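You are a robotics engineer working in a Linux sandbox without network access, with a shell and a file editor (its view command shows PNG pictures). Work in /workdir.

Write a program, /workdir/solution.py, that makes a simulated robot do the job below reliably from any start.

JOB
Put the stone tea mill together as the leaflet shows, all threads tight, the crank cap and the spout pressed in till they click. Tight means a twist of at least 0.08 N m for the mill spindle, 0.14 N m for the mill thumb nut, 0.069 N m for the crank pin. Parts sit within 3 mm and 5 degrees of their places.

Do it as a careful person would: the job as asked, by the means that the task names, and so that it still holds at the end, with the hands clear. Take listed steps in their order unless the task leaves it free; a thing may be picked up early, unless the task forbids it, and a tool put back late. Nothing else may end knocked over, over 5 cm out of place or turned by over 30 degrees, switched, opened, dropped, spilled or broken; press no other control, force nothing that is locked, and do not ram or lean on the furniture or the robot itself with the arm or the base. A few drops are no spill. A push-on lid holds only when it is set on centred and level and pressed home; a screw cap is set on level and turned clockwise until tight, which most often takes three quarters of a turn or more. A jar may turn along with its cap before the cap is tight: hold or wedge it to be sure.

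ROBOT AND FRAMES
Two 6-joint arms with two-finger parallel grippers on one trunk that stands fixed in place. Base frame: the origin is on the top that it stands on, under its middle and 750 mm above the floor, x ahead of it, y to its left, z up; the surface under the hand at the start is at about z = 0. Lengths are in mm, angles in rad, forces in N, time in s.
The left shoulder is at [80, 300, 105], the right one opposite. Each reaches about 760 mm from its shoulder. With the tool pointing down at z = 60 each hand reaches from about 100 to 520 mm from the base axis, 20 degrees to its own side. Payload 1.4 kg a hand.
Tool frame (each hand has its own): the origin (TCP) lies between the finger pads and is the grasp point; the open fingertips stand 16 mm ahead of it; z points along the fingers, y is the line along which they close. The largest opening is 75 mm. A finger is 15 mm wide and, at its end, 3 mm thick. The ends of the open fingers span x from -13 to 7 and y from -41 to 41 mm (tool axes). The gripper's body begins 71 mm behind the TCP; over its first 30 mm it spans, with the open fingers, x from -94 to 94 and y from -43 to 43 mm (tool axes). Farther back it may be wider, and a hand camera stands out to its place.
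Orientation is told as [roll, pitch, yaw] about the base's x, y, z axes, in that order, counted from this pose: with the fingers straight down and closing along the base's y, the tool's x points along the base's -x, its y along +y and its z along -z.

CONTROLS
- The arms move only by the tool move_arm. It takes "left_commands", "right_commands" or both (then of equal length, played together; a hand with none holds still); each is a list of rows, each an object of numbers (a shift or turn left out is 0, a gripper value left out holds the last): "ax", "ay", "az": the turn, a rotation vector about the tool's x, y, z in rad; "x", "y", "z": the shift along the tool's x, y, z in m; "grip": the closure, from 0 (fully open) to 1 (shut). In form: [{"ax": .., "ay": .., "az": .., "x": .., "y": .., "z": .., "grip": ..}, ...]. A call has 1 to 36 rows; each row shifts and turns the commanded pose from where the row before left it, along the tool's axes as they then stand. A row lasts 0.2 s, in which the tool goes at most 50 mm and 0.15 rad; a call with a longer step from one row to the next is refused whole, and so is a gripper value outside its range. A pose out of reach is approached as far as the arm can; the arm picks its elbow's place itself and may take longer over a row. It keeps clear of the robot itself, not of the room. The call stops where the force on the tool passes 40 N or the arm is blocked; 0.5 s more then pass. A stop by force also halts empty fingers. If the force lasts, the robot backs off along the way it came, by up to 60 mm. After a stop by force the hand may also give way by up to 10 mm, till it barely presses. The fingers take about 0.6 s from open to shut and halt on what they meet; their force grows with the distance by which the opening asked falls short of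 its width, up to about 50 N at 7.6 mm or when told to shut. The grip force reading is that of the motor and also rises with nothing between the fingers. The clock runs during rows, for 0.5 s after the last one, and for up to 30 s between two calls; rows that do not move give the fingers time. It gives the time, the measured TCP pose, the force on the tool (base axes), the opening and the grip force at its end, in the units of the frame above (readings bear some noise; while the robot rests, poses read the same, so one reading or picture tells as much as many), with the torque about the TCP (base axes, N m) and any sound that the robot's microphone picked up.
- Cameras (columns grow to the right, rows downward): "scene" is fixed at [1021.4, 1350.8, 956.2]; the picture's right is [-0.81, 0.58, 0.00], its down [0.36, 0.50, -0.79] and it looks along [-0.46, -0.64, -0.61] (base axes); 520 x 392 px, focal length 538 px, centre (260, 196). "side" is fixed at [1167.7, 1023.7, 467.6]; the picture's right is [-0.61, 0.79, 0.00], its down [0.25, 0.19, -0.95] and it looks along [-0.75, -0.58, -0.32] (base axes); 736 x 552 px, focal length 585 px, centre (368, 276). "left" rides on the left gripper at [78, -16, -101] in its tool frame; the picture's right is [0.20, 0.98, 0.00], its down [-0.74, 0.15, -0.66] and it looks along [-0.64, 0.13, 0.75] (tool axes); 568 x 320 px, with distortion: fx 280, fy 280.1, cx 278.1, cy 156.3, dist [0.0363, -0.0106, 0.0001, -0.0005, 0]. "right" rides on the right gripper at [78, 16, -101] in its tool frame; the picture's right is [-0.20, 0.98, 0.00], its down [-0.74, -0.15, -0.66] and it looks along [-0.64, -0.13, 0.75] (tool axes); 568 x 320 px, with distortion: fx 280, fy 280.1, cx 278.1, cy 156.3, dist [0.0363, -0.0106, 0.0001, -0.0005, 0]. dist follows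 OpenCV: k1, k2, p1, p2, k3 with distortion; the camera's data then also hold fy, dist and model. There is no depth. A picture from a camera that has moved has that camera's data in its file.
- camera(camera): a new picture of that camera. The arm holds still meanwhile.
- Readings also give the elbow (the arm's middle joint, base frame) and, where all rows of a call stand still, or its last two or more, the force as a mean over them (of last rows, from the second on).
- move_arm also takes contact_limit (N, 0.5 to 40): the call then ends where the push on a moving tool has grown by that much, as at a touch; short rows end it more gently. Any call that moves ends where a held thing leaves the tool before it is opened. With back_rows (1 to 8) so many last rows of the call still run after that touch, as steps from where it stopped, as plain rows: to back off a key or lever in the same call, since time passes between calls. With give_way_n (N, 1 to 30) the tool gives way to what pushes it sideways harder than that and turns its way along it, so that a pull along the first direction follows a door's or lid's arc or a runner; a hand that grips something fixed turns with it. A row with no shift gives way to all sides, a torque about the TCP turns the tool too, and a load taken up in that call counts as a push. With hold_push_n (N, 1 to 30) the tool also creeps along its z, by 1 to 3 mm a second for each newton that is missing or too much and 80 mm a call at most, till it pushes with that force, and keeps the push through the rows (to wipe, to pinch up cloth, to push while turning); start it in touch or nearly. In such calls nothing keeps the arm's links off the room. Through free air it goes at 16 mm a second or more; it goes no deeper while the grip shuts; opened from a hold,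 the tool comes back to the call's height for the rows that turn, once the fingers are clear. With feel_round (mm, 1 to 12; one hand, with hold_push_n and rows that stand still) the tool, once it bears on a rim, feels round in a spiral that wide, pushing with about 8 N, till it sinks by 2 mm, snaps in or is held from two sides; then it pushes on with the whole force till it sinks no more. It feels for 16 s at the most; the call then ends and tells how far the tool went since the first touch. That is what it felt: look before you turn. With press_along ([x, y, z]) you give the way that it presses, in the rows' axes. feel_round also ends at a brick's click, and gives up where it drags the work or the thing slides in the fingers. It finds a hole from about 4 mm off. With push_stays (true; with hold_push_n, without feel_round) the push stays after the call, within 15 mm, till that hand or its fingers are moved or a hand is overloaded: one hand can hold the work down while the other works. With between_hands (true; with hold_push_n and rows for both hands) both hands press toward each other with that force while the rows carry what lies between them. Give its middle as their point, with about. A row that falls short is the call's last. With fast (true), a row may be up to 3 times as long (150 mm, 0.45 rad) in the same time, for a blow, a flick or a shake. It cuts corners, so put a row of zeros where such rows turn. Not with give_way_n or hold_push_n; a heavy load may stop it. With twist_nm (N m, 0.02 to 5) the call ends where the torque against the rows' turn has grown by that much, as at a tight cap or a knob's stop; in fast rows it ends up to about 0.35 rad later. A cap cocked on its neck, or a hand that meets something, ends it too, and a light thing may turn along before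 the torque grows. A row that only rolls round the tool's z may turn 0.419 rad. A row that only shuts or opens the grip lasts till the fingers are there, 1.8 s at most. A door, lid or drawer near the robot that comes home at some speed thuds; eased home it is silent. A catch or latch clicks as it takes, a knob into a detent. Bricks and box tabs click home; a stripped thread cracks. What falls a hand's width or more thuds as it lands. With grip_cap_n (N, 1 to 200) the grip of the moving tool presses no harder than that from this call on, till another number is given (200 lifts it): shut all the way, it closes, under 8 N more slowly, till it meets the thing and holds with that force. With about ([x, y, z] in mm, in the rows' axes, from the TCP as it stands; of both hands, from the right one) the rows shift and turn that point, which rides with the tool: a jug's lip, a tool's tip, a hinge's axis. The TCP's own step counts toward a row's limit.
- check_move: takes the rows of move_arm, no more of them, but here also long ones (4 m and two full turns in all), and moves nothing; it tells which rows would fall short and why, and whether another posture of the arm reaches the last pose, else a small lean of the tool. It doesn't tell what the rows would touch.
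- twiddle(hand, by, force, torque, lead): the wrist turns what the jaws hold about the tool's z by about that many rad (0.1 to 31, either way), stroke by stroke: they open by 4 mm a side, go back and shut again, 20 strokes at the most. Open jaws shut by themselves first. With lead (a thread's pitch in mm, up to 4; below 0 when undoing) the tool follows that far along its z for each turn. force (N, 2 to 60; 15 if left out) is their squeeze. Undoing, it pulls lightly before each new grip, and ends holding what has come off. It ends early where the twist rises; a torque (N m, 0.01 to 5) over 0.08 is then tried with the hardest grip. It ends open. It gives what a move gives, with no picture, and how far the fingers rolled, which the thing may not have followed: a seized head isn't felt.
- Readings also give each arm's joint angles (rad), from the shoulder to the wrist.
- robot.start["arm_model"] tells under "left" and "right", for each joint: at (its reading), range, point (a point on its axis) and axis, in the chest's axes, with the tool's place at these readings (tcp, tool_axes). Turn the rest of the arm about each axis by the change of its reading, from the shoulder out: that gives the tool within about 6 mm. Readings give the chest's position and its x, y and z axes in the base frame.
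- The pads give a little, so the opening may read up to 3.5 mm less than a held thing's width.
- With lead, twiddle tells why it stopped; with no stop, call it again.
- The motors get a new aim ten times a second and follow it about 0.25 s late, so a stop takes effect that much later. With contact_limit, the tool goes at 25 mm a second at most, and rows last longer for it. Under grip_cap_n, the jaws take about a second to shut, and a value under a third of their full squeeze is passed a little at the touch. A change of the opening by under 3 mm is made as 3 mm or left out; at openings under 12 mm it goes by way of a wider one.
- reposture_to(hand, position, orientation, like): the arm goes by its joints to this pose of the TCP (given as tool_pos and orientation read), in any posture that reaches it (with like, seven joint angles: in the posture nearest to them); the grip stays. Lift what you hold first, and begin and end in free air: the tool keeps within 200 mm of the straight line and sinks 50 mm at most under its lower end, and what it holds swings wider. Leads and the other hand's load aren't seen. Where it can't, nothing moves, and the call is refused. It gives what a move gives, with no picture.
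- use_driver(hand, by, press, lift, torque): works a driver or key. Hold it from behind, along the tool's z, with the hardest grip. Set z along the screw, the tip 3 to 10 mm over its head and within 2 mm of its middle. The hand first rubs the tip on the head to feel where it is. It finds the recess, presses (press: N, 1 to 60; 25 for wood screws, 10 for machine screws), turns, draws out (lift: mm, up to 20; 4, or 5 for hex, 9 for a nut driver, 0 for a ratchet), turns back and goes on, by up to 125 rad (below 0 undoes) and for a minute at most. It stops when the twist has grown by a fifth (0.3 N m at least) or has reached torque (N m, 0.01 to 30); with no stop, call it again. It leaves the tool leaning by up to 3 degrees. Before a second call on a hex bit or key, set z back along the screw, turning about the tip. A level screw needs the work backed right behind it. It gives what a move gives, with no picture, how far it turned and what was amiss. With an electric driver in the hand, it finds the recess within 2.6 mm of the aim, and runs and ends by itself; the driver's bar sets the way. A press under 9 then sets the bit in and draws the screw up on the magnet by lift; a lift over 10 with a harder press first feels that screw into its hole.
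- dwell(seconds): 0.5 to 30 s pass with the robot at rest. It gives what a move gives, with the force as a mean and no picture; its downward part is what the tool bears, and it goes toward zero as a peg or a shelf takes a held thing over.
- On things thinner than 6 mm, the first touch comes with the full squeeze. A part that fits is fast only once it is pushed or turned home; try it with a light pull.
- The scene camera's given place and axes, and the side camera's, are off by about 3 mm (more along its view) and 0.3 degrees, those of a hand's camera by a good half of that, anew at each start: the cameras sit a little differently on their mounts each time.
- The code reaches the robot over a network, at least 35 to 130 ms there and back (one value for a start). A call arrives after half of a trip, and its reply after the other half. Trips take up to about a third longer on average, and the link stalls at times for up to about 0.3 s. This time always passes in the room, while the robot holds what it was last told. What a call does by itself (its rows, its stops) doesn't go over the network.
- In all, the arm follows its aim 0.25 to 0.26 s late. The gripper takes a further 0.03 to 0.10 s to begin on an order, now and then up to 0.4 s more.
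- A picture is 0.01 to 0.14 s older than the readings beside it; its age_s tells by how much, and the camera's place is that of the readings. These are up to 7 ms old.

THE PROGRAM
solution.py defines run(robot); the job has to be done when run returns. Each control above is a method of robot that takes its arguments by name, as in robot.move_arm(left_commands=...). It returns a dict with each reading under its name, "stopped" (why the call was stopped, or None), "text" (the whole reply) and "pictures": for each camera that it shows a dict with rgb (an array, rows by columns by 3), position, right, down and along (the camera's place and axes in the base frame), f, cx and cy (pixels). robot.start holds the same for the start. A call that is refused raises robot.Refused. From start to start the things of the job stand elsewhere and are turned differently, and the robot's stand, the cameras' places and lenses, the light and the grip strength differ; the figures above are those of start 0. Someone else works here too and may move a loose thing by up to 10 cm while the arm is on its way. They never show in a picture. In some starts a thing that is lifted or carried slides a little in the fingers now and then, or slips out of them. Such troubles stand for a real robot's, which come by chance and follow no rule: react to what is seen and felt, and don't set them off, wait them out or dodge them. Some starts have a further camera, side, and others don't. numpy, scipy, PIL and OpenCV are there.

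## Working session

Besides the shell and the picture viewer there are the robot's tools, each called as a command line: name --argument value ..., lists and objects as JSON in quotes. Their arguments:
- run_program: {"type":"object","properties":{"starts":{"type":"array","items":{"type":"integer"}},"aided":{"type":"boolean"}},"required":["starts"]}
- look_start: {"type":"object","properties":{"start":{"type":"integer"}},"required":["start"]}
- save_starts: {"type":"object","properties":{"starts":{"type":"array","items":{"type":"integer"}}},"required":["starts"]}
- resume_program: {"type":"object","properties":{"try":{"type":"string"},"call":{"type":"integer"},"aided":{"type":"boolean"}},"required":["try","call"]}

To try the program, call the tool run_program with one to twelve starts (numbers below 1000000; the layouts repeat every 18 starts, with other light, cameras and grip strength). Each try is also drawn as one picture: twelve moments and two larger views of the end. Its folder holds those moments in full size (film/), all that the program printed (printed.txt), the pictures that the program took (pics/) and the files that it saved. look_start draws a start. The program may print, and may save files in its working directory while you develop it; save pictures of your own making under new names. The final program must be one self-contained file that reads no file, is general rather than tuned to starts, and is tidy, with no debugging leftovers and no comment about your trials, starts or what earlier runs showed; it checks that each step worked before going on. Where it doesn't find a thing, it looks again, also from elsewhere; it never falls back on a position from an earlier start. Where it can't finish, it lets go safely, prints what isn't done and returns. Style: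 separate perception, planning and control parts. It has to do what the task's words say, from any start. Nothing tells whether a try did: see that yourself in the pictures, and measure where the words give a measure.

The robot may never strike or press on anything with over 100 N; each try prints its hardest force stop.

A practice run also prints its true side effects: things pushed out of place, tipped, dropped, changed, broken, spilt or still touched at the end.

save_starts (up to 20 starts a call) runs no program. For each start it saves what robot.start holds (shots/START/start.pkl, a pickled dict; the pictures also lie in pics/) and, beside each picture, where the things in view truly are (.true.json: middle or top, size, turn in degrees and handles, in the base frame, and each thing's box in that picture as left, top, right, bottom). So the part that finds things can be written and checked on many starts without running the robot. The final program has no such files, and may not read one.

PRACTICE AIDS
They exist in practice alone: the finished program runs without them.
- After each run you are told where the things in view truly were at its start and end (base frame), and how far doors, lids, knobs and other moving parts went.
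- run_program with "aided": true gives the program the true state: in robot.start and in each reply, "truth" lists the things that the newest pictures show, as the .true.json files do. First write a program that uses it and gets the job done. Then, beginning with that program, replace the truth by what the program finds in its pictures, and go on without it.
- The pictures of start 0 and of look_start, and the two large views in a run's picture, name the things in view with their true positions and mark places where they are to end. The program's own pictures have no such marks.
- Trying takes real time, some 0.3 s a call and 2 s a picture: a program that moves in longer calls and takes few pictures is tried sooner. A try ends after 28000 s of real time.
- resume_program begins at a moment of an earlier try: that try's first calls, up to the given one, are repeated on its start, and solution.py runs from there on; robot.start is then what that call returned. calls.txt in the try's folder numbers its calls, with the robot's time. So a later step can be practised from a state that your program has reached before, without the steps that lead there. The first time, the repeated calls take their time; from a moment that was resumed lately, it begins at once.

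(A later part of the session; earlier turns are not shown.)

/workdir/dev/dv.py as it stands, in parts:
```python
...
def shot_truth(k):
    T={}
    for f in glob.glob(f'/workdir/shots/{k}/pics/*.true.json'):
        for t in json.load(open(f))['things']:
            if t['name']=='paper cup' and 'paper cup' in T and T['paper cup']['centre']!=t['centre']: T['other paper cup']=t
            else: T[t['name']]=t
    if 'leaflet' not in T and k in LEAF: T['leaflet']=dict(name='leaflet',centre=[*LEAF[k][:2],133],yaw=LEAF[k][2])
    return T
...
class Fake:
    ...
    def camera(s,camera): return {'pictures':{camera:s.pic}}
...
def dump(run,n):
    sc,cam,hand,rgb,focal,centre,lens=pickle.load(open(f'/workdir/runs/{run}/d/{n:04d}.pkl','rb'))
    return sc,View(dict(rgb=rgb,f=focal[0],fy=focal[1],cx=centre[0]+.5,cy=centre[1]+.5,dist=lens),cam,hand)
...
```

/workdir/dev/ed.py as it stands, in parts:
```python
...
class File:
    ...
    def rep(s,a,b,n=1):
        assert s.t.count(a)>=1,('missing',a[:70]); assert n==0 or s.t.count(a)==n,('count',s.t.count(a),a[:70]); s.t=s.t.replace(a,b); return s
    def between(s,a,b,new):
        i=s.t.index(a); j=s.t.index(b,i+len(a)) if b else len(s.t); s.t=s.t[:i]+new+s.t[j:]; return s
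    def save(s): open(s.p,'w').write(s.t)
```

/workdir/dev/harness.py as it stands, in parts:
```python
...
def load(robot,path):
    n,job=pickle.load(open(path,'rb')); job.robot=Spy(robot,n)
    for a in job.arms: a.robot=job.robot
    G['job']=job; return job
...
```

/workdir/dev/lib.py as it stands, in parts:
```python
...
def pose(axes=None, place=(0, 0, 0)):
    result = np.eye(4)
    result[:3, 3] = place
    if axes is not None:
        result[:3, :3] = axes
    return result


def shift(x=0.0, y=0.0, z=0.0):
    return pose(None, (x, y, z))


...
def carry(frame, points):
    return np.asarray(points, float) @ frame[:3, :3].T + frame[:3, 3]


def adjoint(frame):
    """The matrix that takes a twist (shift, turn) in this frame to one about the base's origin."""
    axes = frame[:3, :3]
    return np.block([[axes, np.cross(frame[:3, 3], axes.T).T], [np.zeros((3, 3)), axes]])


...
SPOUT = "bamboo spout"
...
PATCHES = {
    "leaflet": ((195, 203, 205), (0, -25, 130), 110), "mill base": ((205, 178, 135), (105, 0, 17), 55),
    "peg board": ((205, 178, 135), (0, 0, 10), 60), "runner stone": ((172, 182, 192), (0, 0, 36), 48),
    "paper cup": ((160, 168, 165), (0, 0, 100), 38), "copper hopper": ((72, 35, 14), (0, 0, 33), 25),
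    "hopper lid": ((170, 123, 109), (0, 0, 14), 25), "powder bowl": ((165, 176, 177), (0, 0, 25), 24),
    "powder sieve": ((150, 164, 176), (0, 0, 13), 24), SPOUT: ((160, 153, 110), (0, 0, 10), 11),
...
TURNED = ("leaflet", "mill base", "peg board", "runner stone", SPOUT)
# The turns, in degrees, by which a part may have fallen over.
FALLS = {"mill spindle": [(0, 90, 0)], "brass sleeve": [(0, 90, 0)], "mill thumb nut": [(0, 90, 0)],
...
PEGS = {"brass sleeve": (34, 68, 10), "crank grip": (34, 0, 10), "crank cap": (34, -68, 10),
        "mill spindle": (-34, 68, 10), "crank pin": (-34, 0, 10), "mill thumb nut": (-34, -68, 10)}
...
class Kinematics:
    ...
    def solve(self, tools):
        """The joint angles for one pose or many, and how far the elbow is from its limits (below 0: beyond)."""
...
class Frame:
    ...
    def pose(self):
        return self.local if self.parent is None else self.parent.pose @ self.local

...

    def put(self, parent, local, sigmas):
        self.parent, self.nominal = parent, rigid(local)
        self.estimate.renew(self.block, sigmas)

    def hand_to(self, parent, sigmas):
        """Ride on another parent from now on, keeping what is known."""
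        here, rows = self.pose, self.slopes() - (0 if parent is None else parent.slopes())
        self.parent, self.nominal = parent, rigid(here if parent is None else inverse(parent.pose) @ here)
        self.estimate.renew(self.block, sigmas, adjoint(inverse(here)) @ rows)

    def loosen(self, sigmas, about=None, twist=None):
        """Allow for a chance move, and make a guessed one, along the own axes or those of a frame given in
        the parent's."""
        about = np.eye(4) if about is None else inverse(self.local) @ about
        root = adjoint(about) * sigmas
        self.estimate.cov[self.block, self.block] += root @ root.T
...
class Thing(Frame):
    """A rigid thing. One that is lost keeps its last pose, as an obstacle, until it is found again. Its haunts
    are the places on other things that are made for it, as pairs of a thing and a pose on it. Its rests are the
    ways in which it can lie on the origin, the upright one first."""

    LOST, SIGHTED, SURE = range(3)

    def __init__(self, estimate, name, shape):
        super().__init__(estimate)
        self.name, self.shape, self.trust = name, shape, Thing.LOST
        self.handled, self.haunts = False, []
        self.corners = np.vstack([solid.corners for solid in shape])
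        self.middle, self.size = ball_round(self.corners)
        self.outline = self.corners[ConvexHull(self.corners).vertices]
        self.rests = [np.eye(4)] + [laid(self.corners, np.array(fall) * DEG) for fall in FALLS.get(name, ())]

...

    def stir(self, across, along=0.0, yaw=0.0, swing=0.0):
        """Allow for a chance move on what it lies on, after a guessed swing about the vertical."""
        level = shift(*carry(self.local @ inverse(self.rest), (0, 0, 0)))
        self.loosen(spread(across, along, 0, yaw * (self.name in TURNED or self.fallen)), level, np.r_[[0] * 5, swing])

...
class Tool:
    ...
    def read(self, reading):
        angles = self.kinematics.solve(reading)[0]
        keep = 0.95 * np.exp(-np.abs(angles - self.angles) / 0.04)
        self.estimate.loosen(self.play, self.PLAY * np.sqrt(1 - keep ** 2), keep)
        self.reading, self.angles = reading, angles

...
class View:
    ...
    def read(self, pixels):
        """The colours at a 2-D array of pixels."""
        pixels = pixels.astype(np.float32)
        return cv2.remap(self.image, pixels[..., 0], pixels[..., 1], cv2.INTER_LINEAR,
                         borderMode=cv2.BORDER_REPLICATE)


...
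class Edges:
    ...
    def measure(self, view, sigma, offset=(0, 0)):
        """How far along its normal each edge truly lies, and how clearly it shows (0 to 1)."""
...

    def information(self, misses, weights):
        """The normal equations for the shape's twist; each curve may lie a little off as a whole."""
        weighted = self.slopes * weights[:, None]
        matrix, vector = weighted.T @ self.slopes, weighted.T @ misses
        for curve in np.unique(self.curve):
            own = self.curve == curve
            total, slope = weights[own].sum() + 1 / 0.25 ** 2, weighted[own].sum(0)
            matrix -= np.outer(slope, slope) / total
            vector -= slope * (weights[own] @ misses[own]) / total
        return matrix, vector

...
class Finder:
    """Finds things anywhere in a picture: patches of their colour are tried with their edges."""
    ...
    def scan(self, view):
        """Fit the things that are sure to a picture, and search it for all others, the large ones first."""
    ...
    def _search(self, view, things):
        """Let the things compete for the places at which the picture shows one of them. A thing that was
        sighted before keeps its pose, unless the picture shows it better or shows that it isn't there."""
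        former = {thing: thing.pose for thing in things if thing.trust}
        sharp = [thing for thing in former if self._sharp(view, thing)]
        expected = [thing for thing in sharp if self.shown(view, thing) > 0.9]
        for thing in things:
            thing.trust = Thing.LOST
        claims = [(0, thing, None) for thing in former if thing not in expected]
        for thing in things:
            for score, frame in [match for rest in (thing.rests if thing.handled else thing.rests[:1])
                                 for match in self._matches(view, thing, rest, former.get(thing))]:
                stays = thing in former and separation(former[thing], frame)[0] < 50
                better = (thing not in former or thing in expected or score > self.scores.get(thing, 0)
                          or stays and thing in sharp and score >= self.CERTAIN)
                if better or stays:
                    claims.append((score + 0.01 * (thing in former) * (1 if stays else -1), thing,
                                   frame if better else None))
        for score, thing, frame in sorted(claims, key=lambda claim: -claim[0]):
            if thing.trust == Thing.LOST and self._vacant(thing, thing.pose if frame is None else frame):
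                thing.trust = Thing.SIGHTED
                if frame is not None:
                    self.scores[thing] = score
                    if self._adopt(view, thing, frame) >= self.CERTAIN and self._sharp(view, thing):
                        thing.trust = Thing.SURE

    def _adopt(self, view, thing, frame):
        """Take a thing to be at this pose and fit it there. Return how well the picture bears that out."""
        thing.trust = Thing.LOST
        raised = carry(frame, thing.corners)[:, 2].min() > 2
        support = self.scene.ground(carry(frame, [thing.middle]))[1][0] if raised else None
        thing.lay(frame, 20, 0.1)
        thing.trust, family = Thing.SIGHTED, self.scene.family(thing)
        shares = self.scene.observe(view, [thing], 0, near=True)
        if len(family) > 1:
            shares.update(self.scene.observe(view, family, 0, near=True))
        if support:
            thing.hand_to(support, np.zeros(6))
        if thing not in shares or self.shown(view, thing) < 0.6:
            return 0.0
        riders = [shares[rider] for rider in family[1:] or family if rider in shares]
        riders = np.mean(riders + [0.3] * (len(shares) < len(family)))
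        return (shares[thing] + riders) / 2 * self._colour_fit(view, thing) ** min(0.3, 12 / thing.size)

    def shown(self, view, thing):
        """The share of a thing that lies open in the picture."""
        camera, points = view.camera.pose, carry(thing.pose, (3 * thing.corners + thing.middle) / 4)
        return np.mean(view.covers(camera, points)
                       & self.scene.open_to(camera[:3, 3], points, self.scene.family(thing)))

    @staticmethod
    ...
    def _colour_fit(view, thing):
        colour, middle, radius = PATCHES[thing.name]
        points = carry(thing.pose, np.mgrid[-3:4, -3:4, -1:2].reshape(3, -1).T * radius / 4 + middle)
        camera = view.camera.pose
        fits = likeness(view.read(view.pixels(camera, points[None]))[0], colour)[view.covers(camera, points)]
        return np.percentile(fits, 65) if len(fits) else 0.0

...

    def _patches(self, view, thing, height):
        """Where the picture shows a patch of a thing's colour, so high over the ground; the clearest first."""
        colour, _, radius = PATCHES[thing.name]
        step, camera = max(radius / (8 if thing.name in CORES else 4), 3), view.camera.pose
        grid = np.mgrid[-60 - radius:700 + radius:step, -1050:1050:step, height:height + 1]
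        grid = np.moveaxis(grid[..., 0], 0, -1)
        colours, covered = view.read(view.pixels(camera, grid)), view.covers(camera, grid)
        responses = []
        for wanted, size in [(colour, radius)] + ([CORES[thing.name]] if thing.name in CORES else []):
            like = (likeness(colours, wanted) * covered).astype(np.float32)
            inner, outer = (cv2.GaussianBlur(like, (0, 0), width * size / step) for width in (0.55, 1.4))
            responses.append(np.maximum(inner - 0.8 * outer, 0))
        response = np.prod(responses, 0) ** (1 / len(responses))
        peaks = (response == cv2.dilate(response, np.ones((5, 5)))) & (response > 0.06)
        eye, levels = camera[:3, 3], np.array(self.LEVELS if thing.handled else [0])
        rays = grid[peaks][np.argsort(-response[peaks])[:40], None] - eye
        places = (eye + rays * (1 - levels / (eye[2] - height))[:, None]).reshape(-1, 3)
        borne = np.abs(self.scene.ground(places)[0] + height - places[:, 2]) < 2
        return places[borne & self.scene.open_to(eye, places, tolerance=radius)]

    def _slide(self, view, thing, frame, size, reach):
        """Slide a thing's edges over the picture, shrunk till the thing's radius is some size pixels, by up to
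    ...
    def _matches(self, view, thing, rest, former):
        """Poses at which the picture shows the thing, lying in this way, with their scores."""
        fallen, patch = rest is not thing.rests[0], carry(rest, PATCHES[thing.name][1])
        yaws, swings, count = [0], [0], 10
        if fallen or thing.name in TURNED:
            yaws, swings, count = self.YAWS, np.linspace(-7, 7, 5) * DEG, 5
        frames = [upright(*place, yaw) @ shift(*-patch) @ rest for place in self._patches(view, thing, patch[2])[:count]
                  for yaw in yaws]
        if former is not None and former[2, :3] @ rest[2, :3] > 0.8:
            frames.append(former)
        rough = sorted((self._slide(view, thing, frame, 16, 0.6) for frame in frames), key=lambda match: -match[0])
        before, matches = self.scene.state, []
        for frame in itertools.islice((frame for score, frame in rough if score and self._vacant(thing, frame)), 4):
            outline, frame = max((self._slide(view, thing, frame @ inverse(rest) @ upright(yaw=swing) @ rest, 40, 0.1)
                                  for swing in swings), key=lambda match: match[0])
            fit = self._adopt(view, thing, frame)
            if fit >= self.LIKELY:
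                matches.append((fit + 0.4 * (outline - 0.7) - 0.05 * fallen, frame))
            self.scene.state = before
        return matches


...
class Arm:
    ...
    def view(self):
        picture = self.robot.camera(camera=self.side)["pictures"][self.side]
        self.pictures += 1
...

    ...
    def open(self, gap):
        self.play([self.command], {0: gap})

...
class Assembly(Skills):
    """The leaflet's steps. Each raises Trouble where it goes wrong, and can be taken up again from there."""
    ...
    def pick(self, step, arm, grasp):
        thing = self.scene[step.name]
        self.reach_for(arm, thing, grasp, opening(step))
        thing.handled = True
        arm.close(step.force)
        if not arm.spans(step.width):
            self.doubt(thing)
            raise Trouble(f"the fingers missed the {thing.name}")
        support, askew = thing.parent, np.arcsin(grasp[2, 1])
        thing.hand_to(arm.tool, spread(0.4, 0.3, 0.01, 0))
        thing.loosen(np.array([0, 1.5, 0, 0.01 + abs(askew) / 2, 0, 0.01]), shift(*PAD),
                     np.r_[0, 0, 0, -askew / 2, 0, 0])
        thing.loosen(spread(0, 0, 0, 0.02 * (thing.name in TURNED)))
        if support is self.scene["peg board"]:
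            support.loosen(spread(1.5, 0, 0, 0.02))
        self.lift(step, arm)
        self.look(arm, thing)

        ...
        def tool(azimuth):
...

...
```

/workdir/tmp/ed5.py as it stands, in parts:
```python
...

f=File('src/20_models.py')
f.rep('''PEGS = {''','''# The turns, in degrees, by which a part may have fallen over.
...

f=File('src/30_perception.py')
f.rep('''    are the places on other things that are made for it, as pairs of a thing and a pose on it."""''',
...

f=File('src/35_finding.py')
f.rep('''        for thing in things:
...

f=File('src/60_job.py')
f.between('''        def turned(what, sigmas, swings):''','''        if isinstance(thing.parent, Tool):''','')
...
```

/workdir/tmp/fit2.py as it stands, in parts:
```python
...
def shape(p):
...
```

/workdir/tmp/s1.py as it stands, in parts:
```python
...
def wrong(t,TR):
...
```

View /workdir/tmp/a.png

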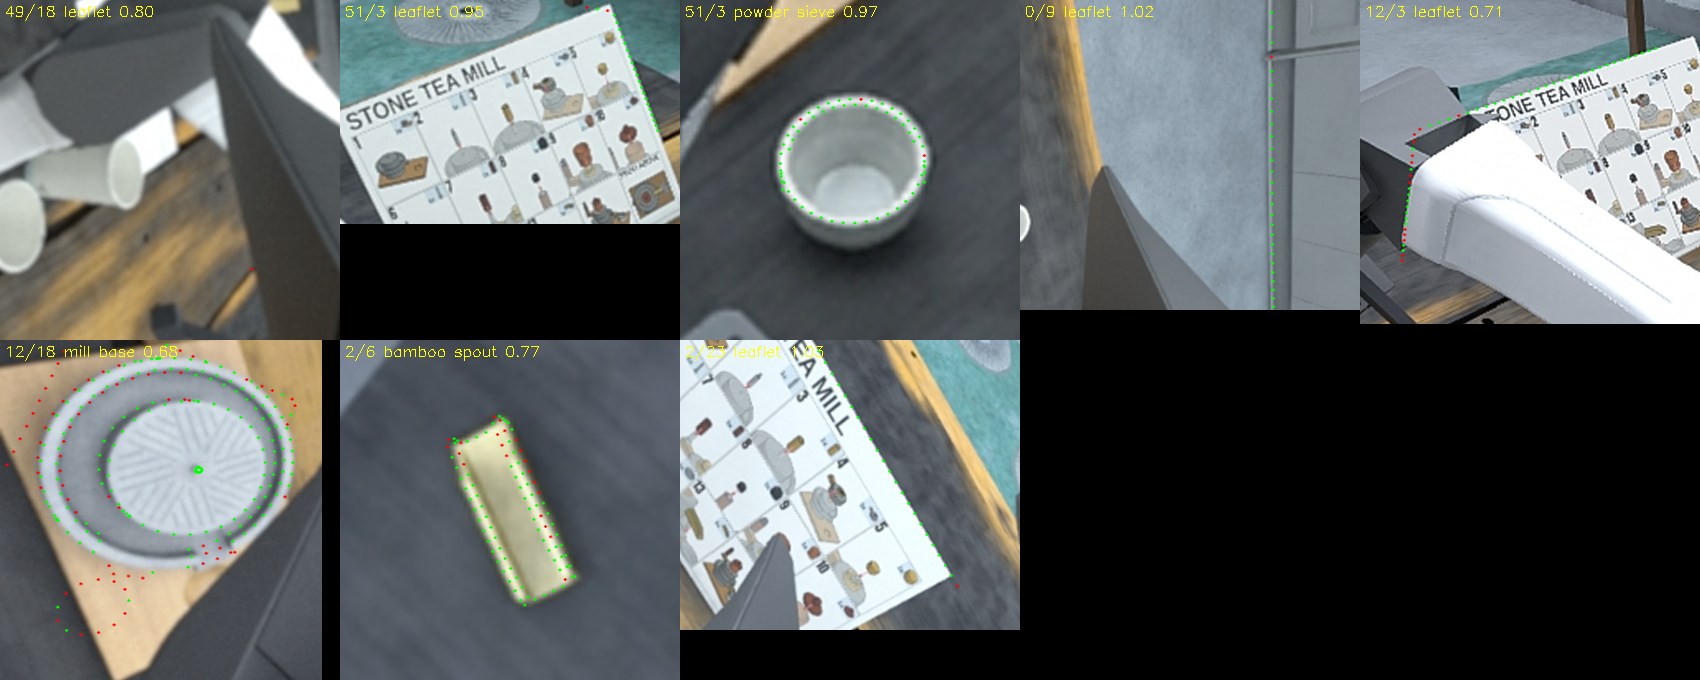

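```bash
cd /workdir && cat dev/ed.py && cp -r src tmp/src_017 && python3 - <<'P'
import sys; sys.path.insert(0,'dev')
from ed import File
f=File('src/30_perception.py')
f.rep('''    def information(self, misses, weights):''','''    def matched(self, view):
        """Which edges show where they are drawn."""
        misses, clarity = self.measure(view, 0.45)
        return (clarity > 0) & (np.abs(misses) < 0.9)

    def hold(self, matched, moves):
        """The share of matched edges among those that tell against a move, for the mix of moves (columns of
        twists) for which it is least. A mere line or a ring says nothing of a slide or a turn along itself."""
        slopes = self.slopes @ moves / np.linalg.norm(self.slopes[:, :3], axis=1, keepdims=True)
        whole = slopes.T @ slopes + 0.5 * np.eye(slopes.shape[1])
        return np.linalg.eigvals(np.linalg.solve(whole, slopes[matched].T @ slopes[matched])).real.min()

    def information(self, misses, weights):''')
f.save()
P
cat > tmp/l2.py <<'P'
"""replay of searches for dropped parts"""
import sys; sys.path.insert(0,'/workdir/dev'); sys.path.insert(0,'/workdir/tmp')
from dv import *
import lib
def views(run,job,a,b):
    for l in open(f'/workdir/runs/{run}/log.txt'):
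        m=re.match(r'\s*(\d+)\s+scan',l)
        if not m or not a<=int(m.group(1))<=b: continue
        n=int(m.group(1)); sc,v=dump(run,n); cam=v.camera
        if cam.parent is None: v.camera=job.overhead
        else:
            arm=job.arms[int(cam.parent.kinematics.base[1]<0)]; arm.tool.read(cam.parent.reading); v.camera=arm.camera
        yield n,v
def cases():
    out=[]
    for s in (0,1,2,4,5,7,12,16):
        L=open(f'runs/017_start{s}/log.txt').read().split('\n'); call=0; prev=None
        for l in L:
            m=re.match(r'\s*(\d+) ',l)
            if m: call=int(m.group(1))
            if l.startswith('toppled'): prev=call
            m=re.match(r'TRUTH (.*) \(\[(.*?)\]',l)
            if m and prev: out.append((f'017_start{s}','f'+m.group(1).split()[-1],m.group(1),np.array(eval(m.group(2))),prev,call)); prev=None
    return out
if __name__=='__main__':
    for c in cases(): print(c)
P
python3 tmp/l2.py; grep -h -A1 "TROUBLE" runs/015_start*/log.txt | grep TROUBLE | wc -l; grep "TROUBLE" runs/015_start*/log.txt runs/014_start*/log.txt | cut -c1-170; grep -h TRUTH runs/017_*/log.txt
```

```text
"""tiny editing helpers"""
class File:
    def __init__(s,p): s.p='/workdir/'+p; s.t=open(s.p).read()
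    def rep(s,a,b,n=1):
        assert s.t.count(a)>=1,('missing',a[:70]); assert n==0 or s.t.count(a)==n,('count',s.t.count(a),a[:70]); s.t=s.t.replace(a,b); return s
    def between(s,a,b,new):
        i=s.t.index(a); j=s.t.index(b,i+len(a)) if b else len(s.t); s.t=s.t[:i]+new+s.t[j:]; return s
    def save(s): open(s.p,'w').write(s.t)
('017_start0', 'fnut', 'mill thumb nut', array([173., 121.,   8.]), 37, 98)
('017_start0', 'fgrip', 'crank grip', array([228.,  95.,  12.]), 305, 323)
('017_start0', 'fsleeve', 'brass sleeve', array([157., 100.,  19.]), 362, 414)
('017_start1', 'fspindle', 'mill spindle', array([266., 333.,   7.]), 55, 96)
('017_start2', 'fsleeve', 'brass sleeve', array([442., 239.,  11.]), 119, 175)
('017_start2', 'fhopper', 'copper hopper', array([ 437., -179.,   29.]), 287, 347)
('017_start4', 'fpin', 'crank pin', array([241.,  33.,   7.]), 49, 111)
('017_start4', 'fcap', 'crank cap', array([148.,  -4.,  10.]), 324, 396)
('017_start4', 'fspindle', 'mill spindle', array([ 195., -163.,    7.]), 601, 653)
('017_start5', 'fhopper', 'copper hopper', array([221.,  60.,  29.]), 49, 102)
('017_start5', 'fspindle', 'mill spindle', array([ 223., -191.,    7.]), 122, 142)
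('017_start7', 'fgrip', 'crank grip', array([ 427., -182.,   12.]), 46, 105)
('017_start7', 'fspout', 'bamboo spout', array([362., 196.,   9.]), 291, 294)
('017_start16', 'fcap', 'crank cap', array([393., 276.,  10.]), 71, 77)
('017_start16', 'fnut', 'mill thumb nut', array([ 324., -312.,    8.]), 129, 183)
40
runs/015_start49/log.txt:TROUBLE hopper lid | the right arm stopped in row 9 (right hand): the held thing left the tool; the commanded pose is now the measu | call 584 in
runs/015_start49/log.txt:TROUBLE bamboo spout | the left arm has no clear way | call 673 in bring.pick.reach_for.travel
runs/015_start49/log.txt:TROUBLE bamboo spout | the right arm has no clear way | call 681 in bring.pick.reach_for.travel
runs/015_start50/log.txt:TROUBLE powder bowl | the mill base isn't where it was | call 695 in swing.shove.look
runs/015_start50/log.txt:TROUBLE powder bowl | the mill base isn't where it was | call 732 in swing.shove.look
runs/015_start50/log.txt:TROUBLE powder bowl | the mill base isn't where it was | call 778 in swing.shove.look
runs/015_start51/log.txt:TROUBLE powder sieve | the right arm has no clear way | call 705 in bring.pick.reach_for.travel
runs/015_start51/log.txt:TROUBLE powder sieve | the right arm has no clear way | call 711 in bring.pick.reach_for.travel
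runs/015_start51/log.txt:TROUBLE powder sieve | the right arm has no clear way | call 717 in bring.pick.reach_for.travel
runs/015_start52/log.txt:TROUBLE powder bowl | the right arm is at the end of its reach | call 631 in bring.pick.reach_for.go
runs/015_start53/log.txt:TROUBLE bamboo spout | the right arm stopped in row 8 (right hand): the held thing left the tool; the commanded pose is now the measu | call 711 
runs/015_start53/log.txt:TROUBLE bamboo spout | the right arm stopped in row 8 (right hand): the held thing left the tool; the commanded pose is now the measu | call 733 
runs/015_start53/log.txt:TROUBLE bamboo spout | the bamboo spout isn't to be found | call 793 in 
runs/015_start53/log.txt:TROUBLE bamboo spout | no arm can bring the bamboo spout to its place | call 853 in bring.transfer
runs/015_start53/log.txt:TROUBLE bamboo spout | no arm can bring the bamboo spout to its place | call 915 in bring.transfer
runs/015_start53/log.txt:TROUBLE bamboo spout | no arm can bring the bamboo spout to its place | call 981 in bring.transfer
runs/015_start53/log.txt:TROUBLE bamboo spout | the bamboo spout isn't where it was | call 1026 in bring.pick.reach_for.look
runs/015_start54/log.txt:TROUBLE powder bowl | the powder bowl isn't where it was | call 646 in bring.pick.reach_for.look
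runs/015_start55/log.txt:TROUBLE powder sieve | the right arm has no clear way | call 714 in bring.pick.reach_for.travel
runs/015_start55/log.txt:TROUBLE powder sieve | the right arm has no clear way | call 720 in bring.pick.reach_for.travel
runs/015_start55/log.txt:TROUBLE powder sieve | the left arm is at the end of its reach | call 727 in bring.pick.reach_for.go
runs/015_start55/log.txt:TROUBLE powder sieve | the left arm has no clear way | call 735 in bring.pick.reach_for.travel
runs/015_start55/log.txt:TROUBLE powder sieve | the right arm has no clear way | call 743 in bring.pick.reach_for.travel
runs/015_start55/log.txt:TROUBLE powder sieve | the right arm has no clear way | call 749 in bring.pick.reach_for.travel
runs/015_start55/log.txt:TROUBLE powder sieve | the left arm is at the end of its reach | call 756 in bring.pick.reach_for.go
runs/015_start56/log.txt:TROUBLE mill spindle | the right arm stopped in row 8 (right hand): the held thing left the tool; the commanded pose is now the measu | call 83 i
runs/015_start56/log.txt:TROUBLE crank pin | the crank isn't where it was | call 472 in bring.set_on.look
runs/015_start56/log.txt:TROUBLE powder bowl | the right arm stopped in row 2 (right hand): the held thing left the tool; the commanded pose is now the measu | call 758 i
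runs/015_start56/log.txt:TROUBLE bamboo spout | the right arm has no clear way | call 821 in bring.pick.reach_for.travel
runs/015_start56/log.txt:TROUBLE bamboo spout | the bamboo spout lies otherwise than planned | call 827 in bring.pick.reach_for
runs/015_start57/log.txt:TROUBLE runner stone | the left arm stopped in row 10 (left hand): the held thing left the tool; the commanded pose is now the measur | call 179 
runs/015_start58/log.txt:TROUBLE runner stone | the runner stone isn't where it was | call 185 in bring.look
runs/015_start58/log.txt:TROUBLE runner stone | the crank isn't where it was | call 195 in align.inspect.look
runs/015_start59/log.txt:TROUBLE runner stone | the left arm stopped in row 6 (left hand): the held thing left the tool; the commanded pose is now the measure | call 165 
runs/015_start59/log.txt:TROUBLE mill thumb nut | the left arm stopped in row 2 (left hand): the held thing left the tool; the commanded pose is now the measure | call 23
runs/015_start59/log.txt:TROUBLE crank grip | something is in the left hand's way | call 535 in bring.set_on.line_up.settle
runs/015_start59/log.txt:TROUBLE powder bowl | the mill base isn't where it was | call 661 in swing.shove.look
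runs/015_start59/log.txt:TROUBLE powder bowl | the mill base isn't where it was | call 679 in swing.shove.look
runs/015_start59/log.txt:TROUBLE powder bowl | the mill base isn't where it was | call 708 in swing.shove.look
runs/015_start59/log.txt:TROUBLE powder bowl | the mill base isn't where it was | call 740 in swing.shove.look
runs/014_start36/log.txt:TROUBLE crank grip | the crank isn't where it was | call 565 in bring.look
runs/014_start36/log.txt:TROUBLE crank grip | the crank isn't where it was | call 579 in bring.pick.reach_for.look
runs/014_start36/log.txt:TROUBLE crank grip | the crank grip isn't where it was | call 591 in bring.pick.reach_for.look
runs/014_start36/log.txt:TROUBLE bamboo spout | the mill base isn't where it was | call 792 in swing.shove.look
runs/014_start37/log.txt:TROUBLE mill thumb nut | the mill thumb nut isn't where it was | call 273 in bring.look
runs/014_start38/log.txt:TROUBLE powder sieve | the right arm stopped: out of reach | call 730 in bring.pick.reach_for.go
runs/014_start38/log.txt:TROUBLE bamboo spout | the right arm has no clear way | call 761 in bring.pick.reach_for.travel
runs/014_start38/log.txt:TROUBLE bamboo spout | the bamboo spout lies otherwise than planned | call 766 in bring.pick.reach_for
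runs/014_start38/log.txt:TROUBLE powder bowl | the powder bowl isn't where it was | call 854 in bring.look
runs/014_start38/log.txt:TROUBLE powder bowl | the powder bowl isn't to be found | call 902 in 
runs/014_start38/log.txt:TROUBLE powder bowl | no arm can bring the powder bowl to its place | call 940 in bring.transfer
runs/014_start38/log.txt:TROUBLE powder bowl | no arm can bring the powder bowl to its place | call 940 in bring.transfer
runs/014_start38/log.txt:TROUBLE powder bowl | no arm can bring the powder bowl to its place | call 940 in bring.transfer
runs/014_start38/log.txt:TROUBLE powder bowl | no arm can bring the powder bowl to its place | call 940 in bring.transfer
runs/014_start38/log.txt:TROUBLE powder bowl | no arm can bring the powder bowl to its place | call 940 in bring.transfer
runs/014_start39/log.txt:TROUBLE mill spindle | the left arm stopped in row 2 (left hand): the force on the tool passed its limit at 45 N (the readings are fr | call 47 i
runs/014_start39/log.txt:TROUBLE crank cap | the left arm stopped: out of reach | call 554 in bring.set_on.line_up.go
runs/014_start39/log.txt:TROUBLE crank cap | the left arm has no clear way | call 560 in bring.set_on.travel
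runs/014_start39/log.txt:TROUBLE crank cap | the left arm has no clear way | call 566 in bring.set_on.travel
runs/014_start39/log.txt:TROUBLE crank cap | the left arm stopped in row 4 (left hand): the force on the tool passed its limit at 46 N (the readings are fr | call 569 in 
runs/014_start40/log.txt:TROUBLE bamboo spout | the mill base isn't where it was | call 732 in swing.shove.look
runs/014_start40/log.txt:TROUBLE bamboo spout | the mill base isn't where it was | call 765 in swing.shove.look
runs/014_start40/log.txt:TROUBLE powder bowl | no arm can bring the powder bowl to its place | call 825 in bring.transfer
runs/014_start40/log.txt:TROUBLE powder bowl | no arm can bring the powder bowl to its place | call 825 in bring.transfer
runs/014_start40/log.txt:TROUBLE powder bowl | no arm can bring the powder bowl to its place | call 825 in bring.transfer
runs/014_start40/log.txt:TROUBLE powder bowl | no arm can bring the powder bowl to its place | call 825 in bring.transfer
runs/014_start40/log.txt:TROUBLE powder bowl | no arm can bring the powder bowl to its place | call 825 in bring.transfer
runs/014_start40/log.txt:TROUBLE powder bowl | no arm can bring the powder bowl to its place | call 825 in bring.transfer
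runs/014_start40/log.txt:TROUBLE powder bowl | no arm can bring the powder bowl to its place | call 825 in bring.transfer
runs/014_start41/log.txt:TROUBLE bamboo spout | the mill base isn't where it was | call 778 in swing.shove.look
runs/014_start42/log.txt:TROUBLE bamboo spout | the mill base isn't where it was | call 797 in swing.shove.look
runs/014_start42/log.txt:TROUBLE bamboo spout | the mill base isn't where it was | call 833 in swing.shove.look
runs/014_start42/log.txt:TROUBLE bamboo spout | the mill base isn't where it was | call 885 in swing.shove.look
runs/014_start42/log.txt:TROUBLE bamboo spout | the mill base isn't where it was | call 920 in swing.shove.look
runs/014_start42/log.txt:TROUBLE bamboo spout | the mill base isn't where it was | call 966 in swing.shove.look
runs/014_start42/log.txt:TROUBLE bamboo spout | the mill base isn't where it was | call 1011 in swing.shove.look
runs/014_start42/log.txt:TROUBLE bamboo spout | the mill base isn't where it was | call 1065 in swing.shove.look
runs/014_start43/log.txt:TROUBLE powder bowl | the powder bowl isn't where it was | call 745 in inspect.look
runs/014_start44/log.txt:TROUBLE bamboo spout | the right arm has no clear way | call 681 in bring.pick.reach_for.travel
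runs/014_start45/log.txt:TROUBLE runner stone | the runner stone isn't where it was | call 166 in bring.pick.reach_for.look
runs/014_start45/log.txt:TROUBLE crank cap | the crank cap isn't where it was | call 599 in press.look
runs/014_start45/log.txt:TROUBLE crank cap | the crank cap isn't where it was | call 618 in bring.pick.reach_for.look
runs/014_start45/log.txt:TROUBLE crank cap | the crank cap isn't where it was | call 630 in bring.pick.reach_for.look
runs/014_start45/log.txt:TROUBLE crank cap | the crank cap isn't where it was | call 665 in bring.pick.reach_for.look
runs/014_start45/log.txt:TROUBLE crank cap | the crank cap isn't where it was | call 680 in bring.pick.reach_for.look
runs/014_start45/log.txt:TROUBLE crank cap | no arm can bring the crank cap to its place | call 689 in bring.transfer
runs/014_start45/log.txt:TROUBLE crank cap | no arm can bring the crank cap to its place | call 689 in bring.transfer
runs/014_start46/log.txt:TROUBLE crank cap | the right arm stopped: out of reach | call 575 in bring.set_on.line_up.go
runs/014_start46/log.txt:TROUBLE crank cap | the crank cap isn't where it was | call 586 in bring.pick.reach_for.look
runs/014_start46/log.txt:TROUBLE crank cap | the crank cap isn't where it was | call 622 in bring.pick.reach_for.look
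runs/014_start46/log.txt:TROUBLE crank cap | the crank cap isn't to be found | call 667 in 
runs/014_start46/log.txt:TROUBLE crank cap | the crank cap isn't where it was | call 678 in bring.pick.reach_for.look
runs/014_start46/log.txt:TROUBLE crank cap | the crank cap isn't where it was | call 690 in bring.pick.reach_for.look
runs/014_start46/log.txt:TROUBLE crank cap | the crank cap isn't where it was | call 702 in bring.pick.reach_for.look
runs/014_start47/log.txt:TROUBLE powder sieve | no arm can bring the powder sieve to its place | call 633 in bring.transfer
runs/014_start47/log.txt:TROUBLE powder sieve | no arm can bring the powder sieve to its place | call 635 in bring.transfer
runs/014_start47/log.txt:TROUBLE powder sieve | no arm can bring the powder sieve to its place | call 635 in bring.transfer
runs/014_start47/log.txt:TROUBLE powder sieve | no arm can bring the powder sieve to its place | call 635 in bring.transfer
runs/014_start47/log.txt:TROUBLE powder sieve | no arm can bring the powder sieve to its place | call 635 in bring.transfer
runs/014_start47/log.txt:TROUBLE powder sieve | no arm can bring the powder sieve to its place | call 635 in bring.transfer
runs/014_start47/log.txt:TROUBLE powder sieve | no arm can bring the powder sieve to its place | call 635 in bring.transfer
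TRUTH mill thumb nut ([173.0, 121.0, 8.0], [26.0, 26.0, 17.0], 180.0) est (679.2,-874.8,13.0) tilt 90 yaw 87 trust 1
TRUTH mill thumb nut ([173.0, 121.0, 8.0], [26.0, 26.0, 17.0], 180.0) est (682.4,-877.0,13.0) tilt 90 yaw 94 trust 1
TRUTH mill thumb nut ([173.0, 121.0, 8.0], [26.0, 26.0, 17.0], 180.0) est (641.4,-543.1,13.0) tilt 90 yaw -95 trust 1
TRUTH mill thumb nut ([173.0, 121.0, 8.0], [26.0, 26.0, 17.0], 180.0) est (166.3,123.3,8.5) tilt 0 yaw 0 trust 2
TRUTH crank grip ([228.0, 95.0, 12.0], [24.0, 24.0, 44.0], 132.0) est (225.8,96.4,11.8) tilt 90 yaw 41 trust 2
TRUTH crank grip ([230.0, -114.0, 22.0], [24.0, 24.0, 44.0], 0.0) est (227.1,-113.8,21.8) tilt 0 yaw -75 trust 2
TRUTH brass sleeve ([157.0, 100.0, 19.0], [22.0, 22.0, 40.0], 115.0) est (654.8,-596.2,10.8) tilt 90 yaw -90 trust 1
TRUTH brass sleeve ([157.0, 100.0, 19.0], [22.0, 22.0, 40.0], 115.0) est (660.2,-679.7,10.8) tilt 90 yaw -88 trust 1
TRUTH brass sleeve ([157.0, 100.0, 19.0], [22.0, 22.0, 40.0], 115.0) est (679.8,-513.0,10.8) tilt 90 yaw 171 trust 1
TRUTH brass sleeve ([157.0, 100.0, 19.0], [22.0, 22.0, 40.0], 115.0) est (320.7,-939.7,10.8) tilt 90 yaw -90 trust 1
TRUTH mill spindle ([266.0, 333.0, 7.0], [14.0, 14.0, 59.0], -55.0) est (308.7,-232.9,6.9) tilt 90 yaw -90 trust 1
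TRUTH mill spindle ([266.0, 333.0, 7.0], [14.0, 14.0, 59.0], -55.0) est (310.9,51.2,24.3) tilt 90 yaw 174 trust 1
TRUTH mill spindle ([266.0, 333.0, 7.0], [14.0, 14.0, 59.0], -55.0) est (241.9,-10.8,24.2) tilt 90 yaw -93 trust 2
TRUTH mill spindle ([266.0, 333.0, 7.0], [14.0, 14.0, 59.0], -55.0) est (241.9,-10.8,24.2) tilt 90 yaw -93 trust 2
TRUTH crank cap ([393.0, 276.0, 10.0], [20.0, 20.0, 16.0], 19.0) est (394.3,278.3,9.8) tilt 90 yaw 34 trust 2
TRUTH crank cap ([393.0, 276.0, 10.0], [20.0, 20.0, 16.0], 19.0) est (392.7,279.7,9.8) tilt 90 yaw 97 trust 2
TRUTH crank cap ([381.0, 140.0, 8.0], [20.0, 20.0, 16.0], -129.0) est (384.8,141.6,7.6) tilt 0 yaw -30 trust 2
TRUTH mill thumb nut ([324.0, -312.0, 8.0], [26.0, 26.0, 17.0], 40.0) est (282.4,792.1,13.0) tilt 90 yaw 101 trust 1
TRUTH mill thumb nut ([324.0, -312.0, 8.0], [26.0, 26.0, 17.0], 40.0) est (328.9,-311.8,8.5) tilt 0 yaw 0 trust 1
TRUTH brass sleeve ([442.0, 239.0, 11.0], [22.0, 22.0, 40.0], 145.0) est (210.5,796.1,10.8) tilt 90 yaw 93 trust 1
TRUTH brass sleeve ([442.0, 239.0, 11.0], [22.0, 22.0, 40.0], 145.0) est (222.2,773.9,10.8) tilt 90 yaw 92 trust 1
TRUTH brass sleeve ([442.0, 239.0, 11.0], [22.0, 22.0, 40.0], 145.0) est (234.4,241.2,10.8) tilt 90 yaw -79 trust 0
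TRUTH copper hopper ([437.0, -179.0, 29.0], [60.0, 60.0, 50.0], -100.0) est (433.0,-179.9,28.9) tilt 82 yaw -162 trust 1
TRUTH copper hopper ([457.0, -243.0, 25.0], [60.0, 60.0, 50.0], -132.0) est (449.4,-268.0,106.7) tilt 57 yaw -147 trust 2
TRUTH copper hopper ([457.0, -243.0, 25.0], [60.0, 60.0, 50.0], -132.0) est (412.2,-254.7,177.7) tilt 57 yaw -147 trust 2
TRUTH copper hopper ([457.0, -243.0, 25.0], [60.0, 60.0, 50.0], -132.0) est (375.9,-240.8,250.4) tilt 57 yaw -146 trust 2
TRUTH crank pin ([241.0, 33.0, 7.0], [18.0, 17.0, 65.0], -139.0) est (694.9,956.9,7.6) tilt 94 yaw 83 trust 1
TRUTH crank pin ([241.0, 33.0, 7.0], [18.0, 17.0, 65.0], -139.0) est (694.9,956.7,7.6) tilt 94 yaw 83 trust 1
TRUTH crank pin ([241.0, 33.0, 7.0], [18.0, 17.0, 65.0], -139.0) est (695.3,957.2,7.6) tilt 94 yaw 83 trust 1
TRUTH crank pin ([241.0, 33.0, 7.0], [18.0, 17.0, 65.0], -139.0) est (695.5,957.3,7.6) tilt 94 yaw 83 trust 1
TRUTH crank cap ([148.0, -4.0, 10.0], [20.0, 20.0, 16.0], -106.0) est (273.3,1006.3,9.8) tilt 90 yaw 80 trust 1
TRUTH crank cap ([148.0, -4.0, 10.0], [20.0, 20.0, 16.0], -106.0) est (273.2,1006.3,9.8) tilt 90 yaw 80 trust 1
TRUTH crank cap ([148.0, -4.0, 10.0], [20.0, 20.0, 16.0], -106.0) est (273.2,1006.3,9.8) tilt 90 yaw 80 trust 1
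TRUTH crank cap ([148.0, -4.0, 10.0], [20.0, 20.0, 16.0], -106.0) est (689.0,-1026.1,9.8) tilt 90 yaw 68 trust 1
TRUTH mill spindle ([195.0, -163.0, 7.0], [14.0, 14.0, 59.0], -133.0) est (293.3,734.4,24.3) tilt 90 yaw 91 trust 2
TRUTH mill spindle ([195.0, -163.0, 7.0], [14.0, 14.0, 59.0], -133.0) est (696.7,1014.4,6.8) tilt 90 yaw 88 trust 1
TRUTH mill spindle ([195.0, -163.0, 7.0], [14.0, 14.0, 59.0], -133.0) est (696.6,1014.4,6.8) tilt 90 yaw 88 trust 1
TRUTH mill spindle ([195.0, -163.0, 7.0], [14.0, 14.0, 59.0], -133.0) est (696.6,1014.4,6.8) tilt 90 yaw 88 trust 1
TRUTH copper hopper ([221.0, 60.0, 29.0], [60.0, 60.0, 50.0], -75.0) est (214.6,58.1,28.9) tilt 82 yaw -149 trust 0
TRUTH mill spindle ([223.0, -191.0, 7.0], [14.0, 14.0, 59.0], -136.0) est (287.4,725.2,6.9) tilt 90 yaw -89 trust 2
TRUTH mill spindle ([223.0, -191.0, 7.0], [14.0, 14.0, 59.0], -136.0) est (280.4,958.0,6.9) tilt 90 yaw 92 trust 1
TRUTH mill spindle ([223.0, -191.0, 7.0], [14.0, 14.0, 59.0], -136.0) est (284.7,763.2,6.8) tilt 90 yaw 94 trust 2
TRUTH mill spindle ([223.0, -191.0, 7.0], [14.0, 14.0, 59.0], -136.0) est (281.1,760.5,6.9) tilt 90 yaw 94 trust 2
TRUTH crank grip ([427.0, -182.0, 12.0], [24.0, 24.0, 44.0], 23.0) est (170.7,-1065.4,11.8) tilt 90 yaw -104 trust 1
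TRUTH crank grip ([427.0, -182.0, 12.0], [24.0, 24.0, 44.0], 23.0) est (242.5,-1070.6,11.8) tilt 90 yaw -97 trust 1
TRUTH crank grip ([427.0, -182.0, 12.0], [24.0, 24.0, 44.0], 23.0) est (242.5,-1070.8,11.8) tilt 90 yaw -97 trust 1
TRUTH crank grip ([427.0, -182.0, 12.0], [24.0, 24.0, 44.0], 23.0) est (242.5,-1070.9,11.8) tilt 90 yaw -97 trust 1
TRUTH bamboo spout ([362.0, 196.0, 9.0], [65.0, 22.0, 18.0], 171.0) est (365.8,199.0,11.0) tilt 90 yaw -11 trust 2
TRUTH bamboo spout ([362.0, 196.0, 9.0], [65.0, 22.0, 18.0], 171.0) est (366.0,198.1,9.0) tilt 0 yaw 171 trust 2
```

```bash
cd /workdir && python3 - <<'P'
import sys; sys.path.insert(0,'dev')
from ed import File
f=File('src/20_models.py')
f.between('# The turns, in degrees, by which a part may have fallen over.','PEGS = ','''# For the parts that can fall over: their colour in the pictures then, and the turns by which they do, in degrees.
FALLS = {"mill spindle": ((200, 205, 212), (0, 90, 0)), "brass sleeve": ((205, 185, 100), (0, 90, 0)),
         "mill thumb nut": ((190, 170, 100), (0, 90, 0)), "crank pin": ((200, 205, 212), (0, 94, 0)),
         "crank grip": ((175, 115, 97), (0, 90, 0)), "crank cap": ((42, 42, 43), (0, 90, 0)),
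         "copper hopper": ((210, 145, 92), (0, 82, 0)), SPOUT: ((154, 136, 84), (90, 0, 0), (-90, 0, 0))}
''')
f.save()
f=File('src/30_perception.py')
f.rep('''    ways in which it can lie on the origin, the upright one first."""''','''    ways in which it can lie on the origin, the upright one first. Its anchor is where a hand last had it."""''')
f.rep("self.handled, self.haunts = False, []","self.anchor, self.haunts = None, []")
f.rep("for fall in FALLS.get(name, ())]","for fall in FALLS.get(name, ())[1:]]")
f.rep('''    def stir(self, across''','''    def put(self, parent, local, sigmas):
        if isinstance(self.parent, Tool):
            self.anchor = self.pose[:3, 3]
        super().put(parent, local, sigmas)

    def nearness(self, places):
        """How plausible (0 to 1) each place is for it, seeing where a hand last had it."""
        return 1 if self.anchor is None else 1 / (1 + (((places - self.anchor)[..., :2] / 250) ** 2).sum(-1) ** 2)

    def patch(self, rest):
        """The colour, the middle and the radius of the patch by which it is spotted when it lies in this way."""
        colour, middle, radius = PATCHES[self.name]
        return (colour, middle, radius) if rest is self.rests[0] else (FALLS[self.name][0], self.middle, radius)

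    def stir(self, across''')
f.save()
f=File('src/60_job.py')
f.rep("        thing.handled = True\n","        if thing.anchor is None:\n            thing.anchor = thing.pose[:3, 3]\n")
f.save()
f=File('src/35_finding.py')
f.rep("(thing.rests if thing.handled else thing.rests[:1])","(thing.rests[:1] if thing.anchor is None else thing.rests)")
f.rep("colour, middle, radius = PATCHES[thing.name]\n        points","colour, middle, radius = thing.patch(thing.rest)\n        points")
f.rep('''    def _patches(self, view, thing, height):
        """Where the picture shows a patch of a thing's colour, so high over the ground; the clearest first."""
        colour, _, radius = PATCHES[thing.name]
''','''    def _patches(self, view, thing, rest):
        """Where the picture shows the patch of a thing that lies in this way; the clearest first."""
        colour, middle, radius = thing.patch(rest)
        height = carry(rest, middle)[2]
''')
f.rep("response = np.prod(responses, 0) ** (1 / len(responses))","response = np.prod(responses, 0) ** (1 / len(responses)) * thing.nearness(grid)")
f.rep("np.array(self.LEVELS if thing.handled else [0])","np.array([0] if thing.anchor is None else self.LEVELS)")
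f.rep("fallen, patch = rest is not thing.rests[0], carry(rest, PATCHES[thing.name][1])","fallen, patch = rest is not thing.rests[0], carry(rest, thing.patch(rest)[1])")
f.rep("for place in self._patches(view, thing, patch[2])[:count]","for place in self._patches(view, thing, rest)[:count]")
f.rep('''        return (shares[thing] + riders) / 2 * self._colour_fit(view, thing) ** min(0.3, 12 / thing.size)
''','''        return (shares[thing] + riders) / 2 * self._colour_fit(view, thing) ** min(0.3, 12 / thing.size)

    def _hold(self, view, thing):
        """How firmly the matched edges pin a thing down, against the slide or turn that they resist least."""
        edges = self.scene.edges(view, [thing])[thing]
        moves = adjoint(shift(*carry(thing.pose, thing.middle))) * (1, 1, 1, 1, 1, 2 / thing.size)
        return edges.hold(edges.matched(view), moves[:, (0, 1, 5) if thing.name in TURNED or thing.fallen else (0, 1)])
''')
f.save()
P
./build.sh
cat > tmp/l3.py <<'P'
"""features of candidates in searches for dropped parts and in first surveys"""
import sys; sys.path.insert(0,'/workdir/dev'); sys.path.insert(0,'/workdir/tmp')
from dv import *
import lib,l2,s1
REC=[]; CUR={}
_adopt=Finder._adopt; _slide=Finder._slide
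def slide(F,view,thing,frame,size,reach):
    r=_slide(F,view,thing,frame,size,reach)
    if size==40: CUR['outline']=max(CUR.get('outline',0),r[0])
    return r
Finder._slide=slide
def adopt(F,view,thing,frame):
    fit=_adopt(F,view,thing,frame); o=CUR.pop('outline',None)
    if o is not None and fit>.35:
        e=F.scene.edges(view,[thing])[thing]; c=carry(thing.pose,thing.middle)
        REC.append(dict(run=CUR['run'],n=CUR['n'],name=thing.name,fit=fit,outline=o,hold=F._hold(view,thing),share=e.matched(view).mean(),pts=len(e),col=F._colour_fit(view,thing),
          scale=view.focal[0]/np.linalg.norm(c-view.camera.pose[:3,3]),fallen=thing.fallen,c=c,pose=thing.pose,size=thing.size,true=CUR['judge'](thing),near=thing.nearness(c),clar=e.measure(view,.45)[1][e.matched(view)].mean()))
    return fit
Finder._adopt=adopt
def prepare(job):
    for t in job.scene.things.values(): t.anchor=None
if __name__=='__main__':
  if sys.argv[1]=='fall':
    rng=np.random.default_rng(0)
    for run,state,name,c,a,b in l2.cases():
        job=pickle.load(open(f'runs/{run}/{state}.state','rb'))[1]; prepare(job); th=job.scene[name]; th.anchor=c+np.r_[rng.normal(0,50,2),0]
        CUR.update(run=run,judge=lambda t:np.linalg.norm((carry(t.pose,t.middle)-c)[:2])<18); out=''
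        for n,v in l2.views(run,job,a,b):
            CUR['n']=n; job.finder.scan(v); out+=' '+'-?!'[th.trust]+('' if not th.trust else 'XO'[int(CUR['judge'](th))]+'l'*th.fallen)
            th.trust=0
        print(run,name,out,flush=True)
  else:
    for run in s1.RUNS[12:]:
        k=int(run.split('start')[1])%18; job=Assembly(Fake(k)); TR=shot_truth(k); CUR.update(run=run,judge=lambda t:{True:False,False:True,None:None}[s1.wrong(t,TR)] if t.name not in PEGS else None)
        for i,(n,v) in enumerate(s1.views(run,job)):
            CUR['n']=n; job.finder.scan(v)
            if i>8: break
  pickle.dump(REC,open(f'tmp/l3_{sys.argv[1]}.pkl','wb'))
P
export OMP_NUM_THREADS=1; (python3 tmp/l3.py first > tmp/l3_first.txt 2>&1 &) ; timeout 570 python3 tmp/l3.py fall; cat tmp/l3_first.txt
```

```text
017_start0 mill thumb nut  - - - ?Xl ?Xl - - - - ?Xl - - - - - - - ?Xl -
017_start0 crank grip  !Ol - - - ?Ol !Ol
017_start0 brass sleeve  - ?Xl - - ?O - - - - - - - - - - -
017_start1 mill spindle  ?Ol ?Ol ?X - ?Ol - - ?X - - - - -
017_start2 brass sleeve  - ?Ol - - ?X - - - ?O - - - - - - -
017_start2 copper hopper  !Ol ?Ol ?Ol - ?Ol - - - - - - - !Ol !Ol - - - -
017_start4 crank pin  - - - - ?Ol - - - - - - - ?Ol !Ol - - - -
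017_start4 crank cap  - - - - ?Ol - - - - !Ol - - ?Xl - - ?X !Ol - - ?X !Ol -
017_start4 mill spindle  - ?Ol ?Xl ?X ?Xl ?Xl - - - - ?X - - - - -
017_start5 copper hopper  !Ol - !Ol !Ol - - - ?Ol !Ol - - - - - -
017_start5 mill spindle  - ?Ol - ?X ?X -
017_start7 crank grip  - - - - ?Ol - - - - - - - - - - - -
017_start7 bamboo spout  !Ol
017_start16 crank cap  !Ol ?O
017_start16 mill thumb nut  - ?Xl - ?Ol ?Ol - - - - - - - - - - -
```

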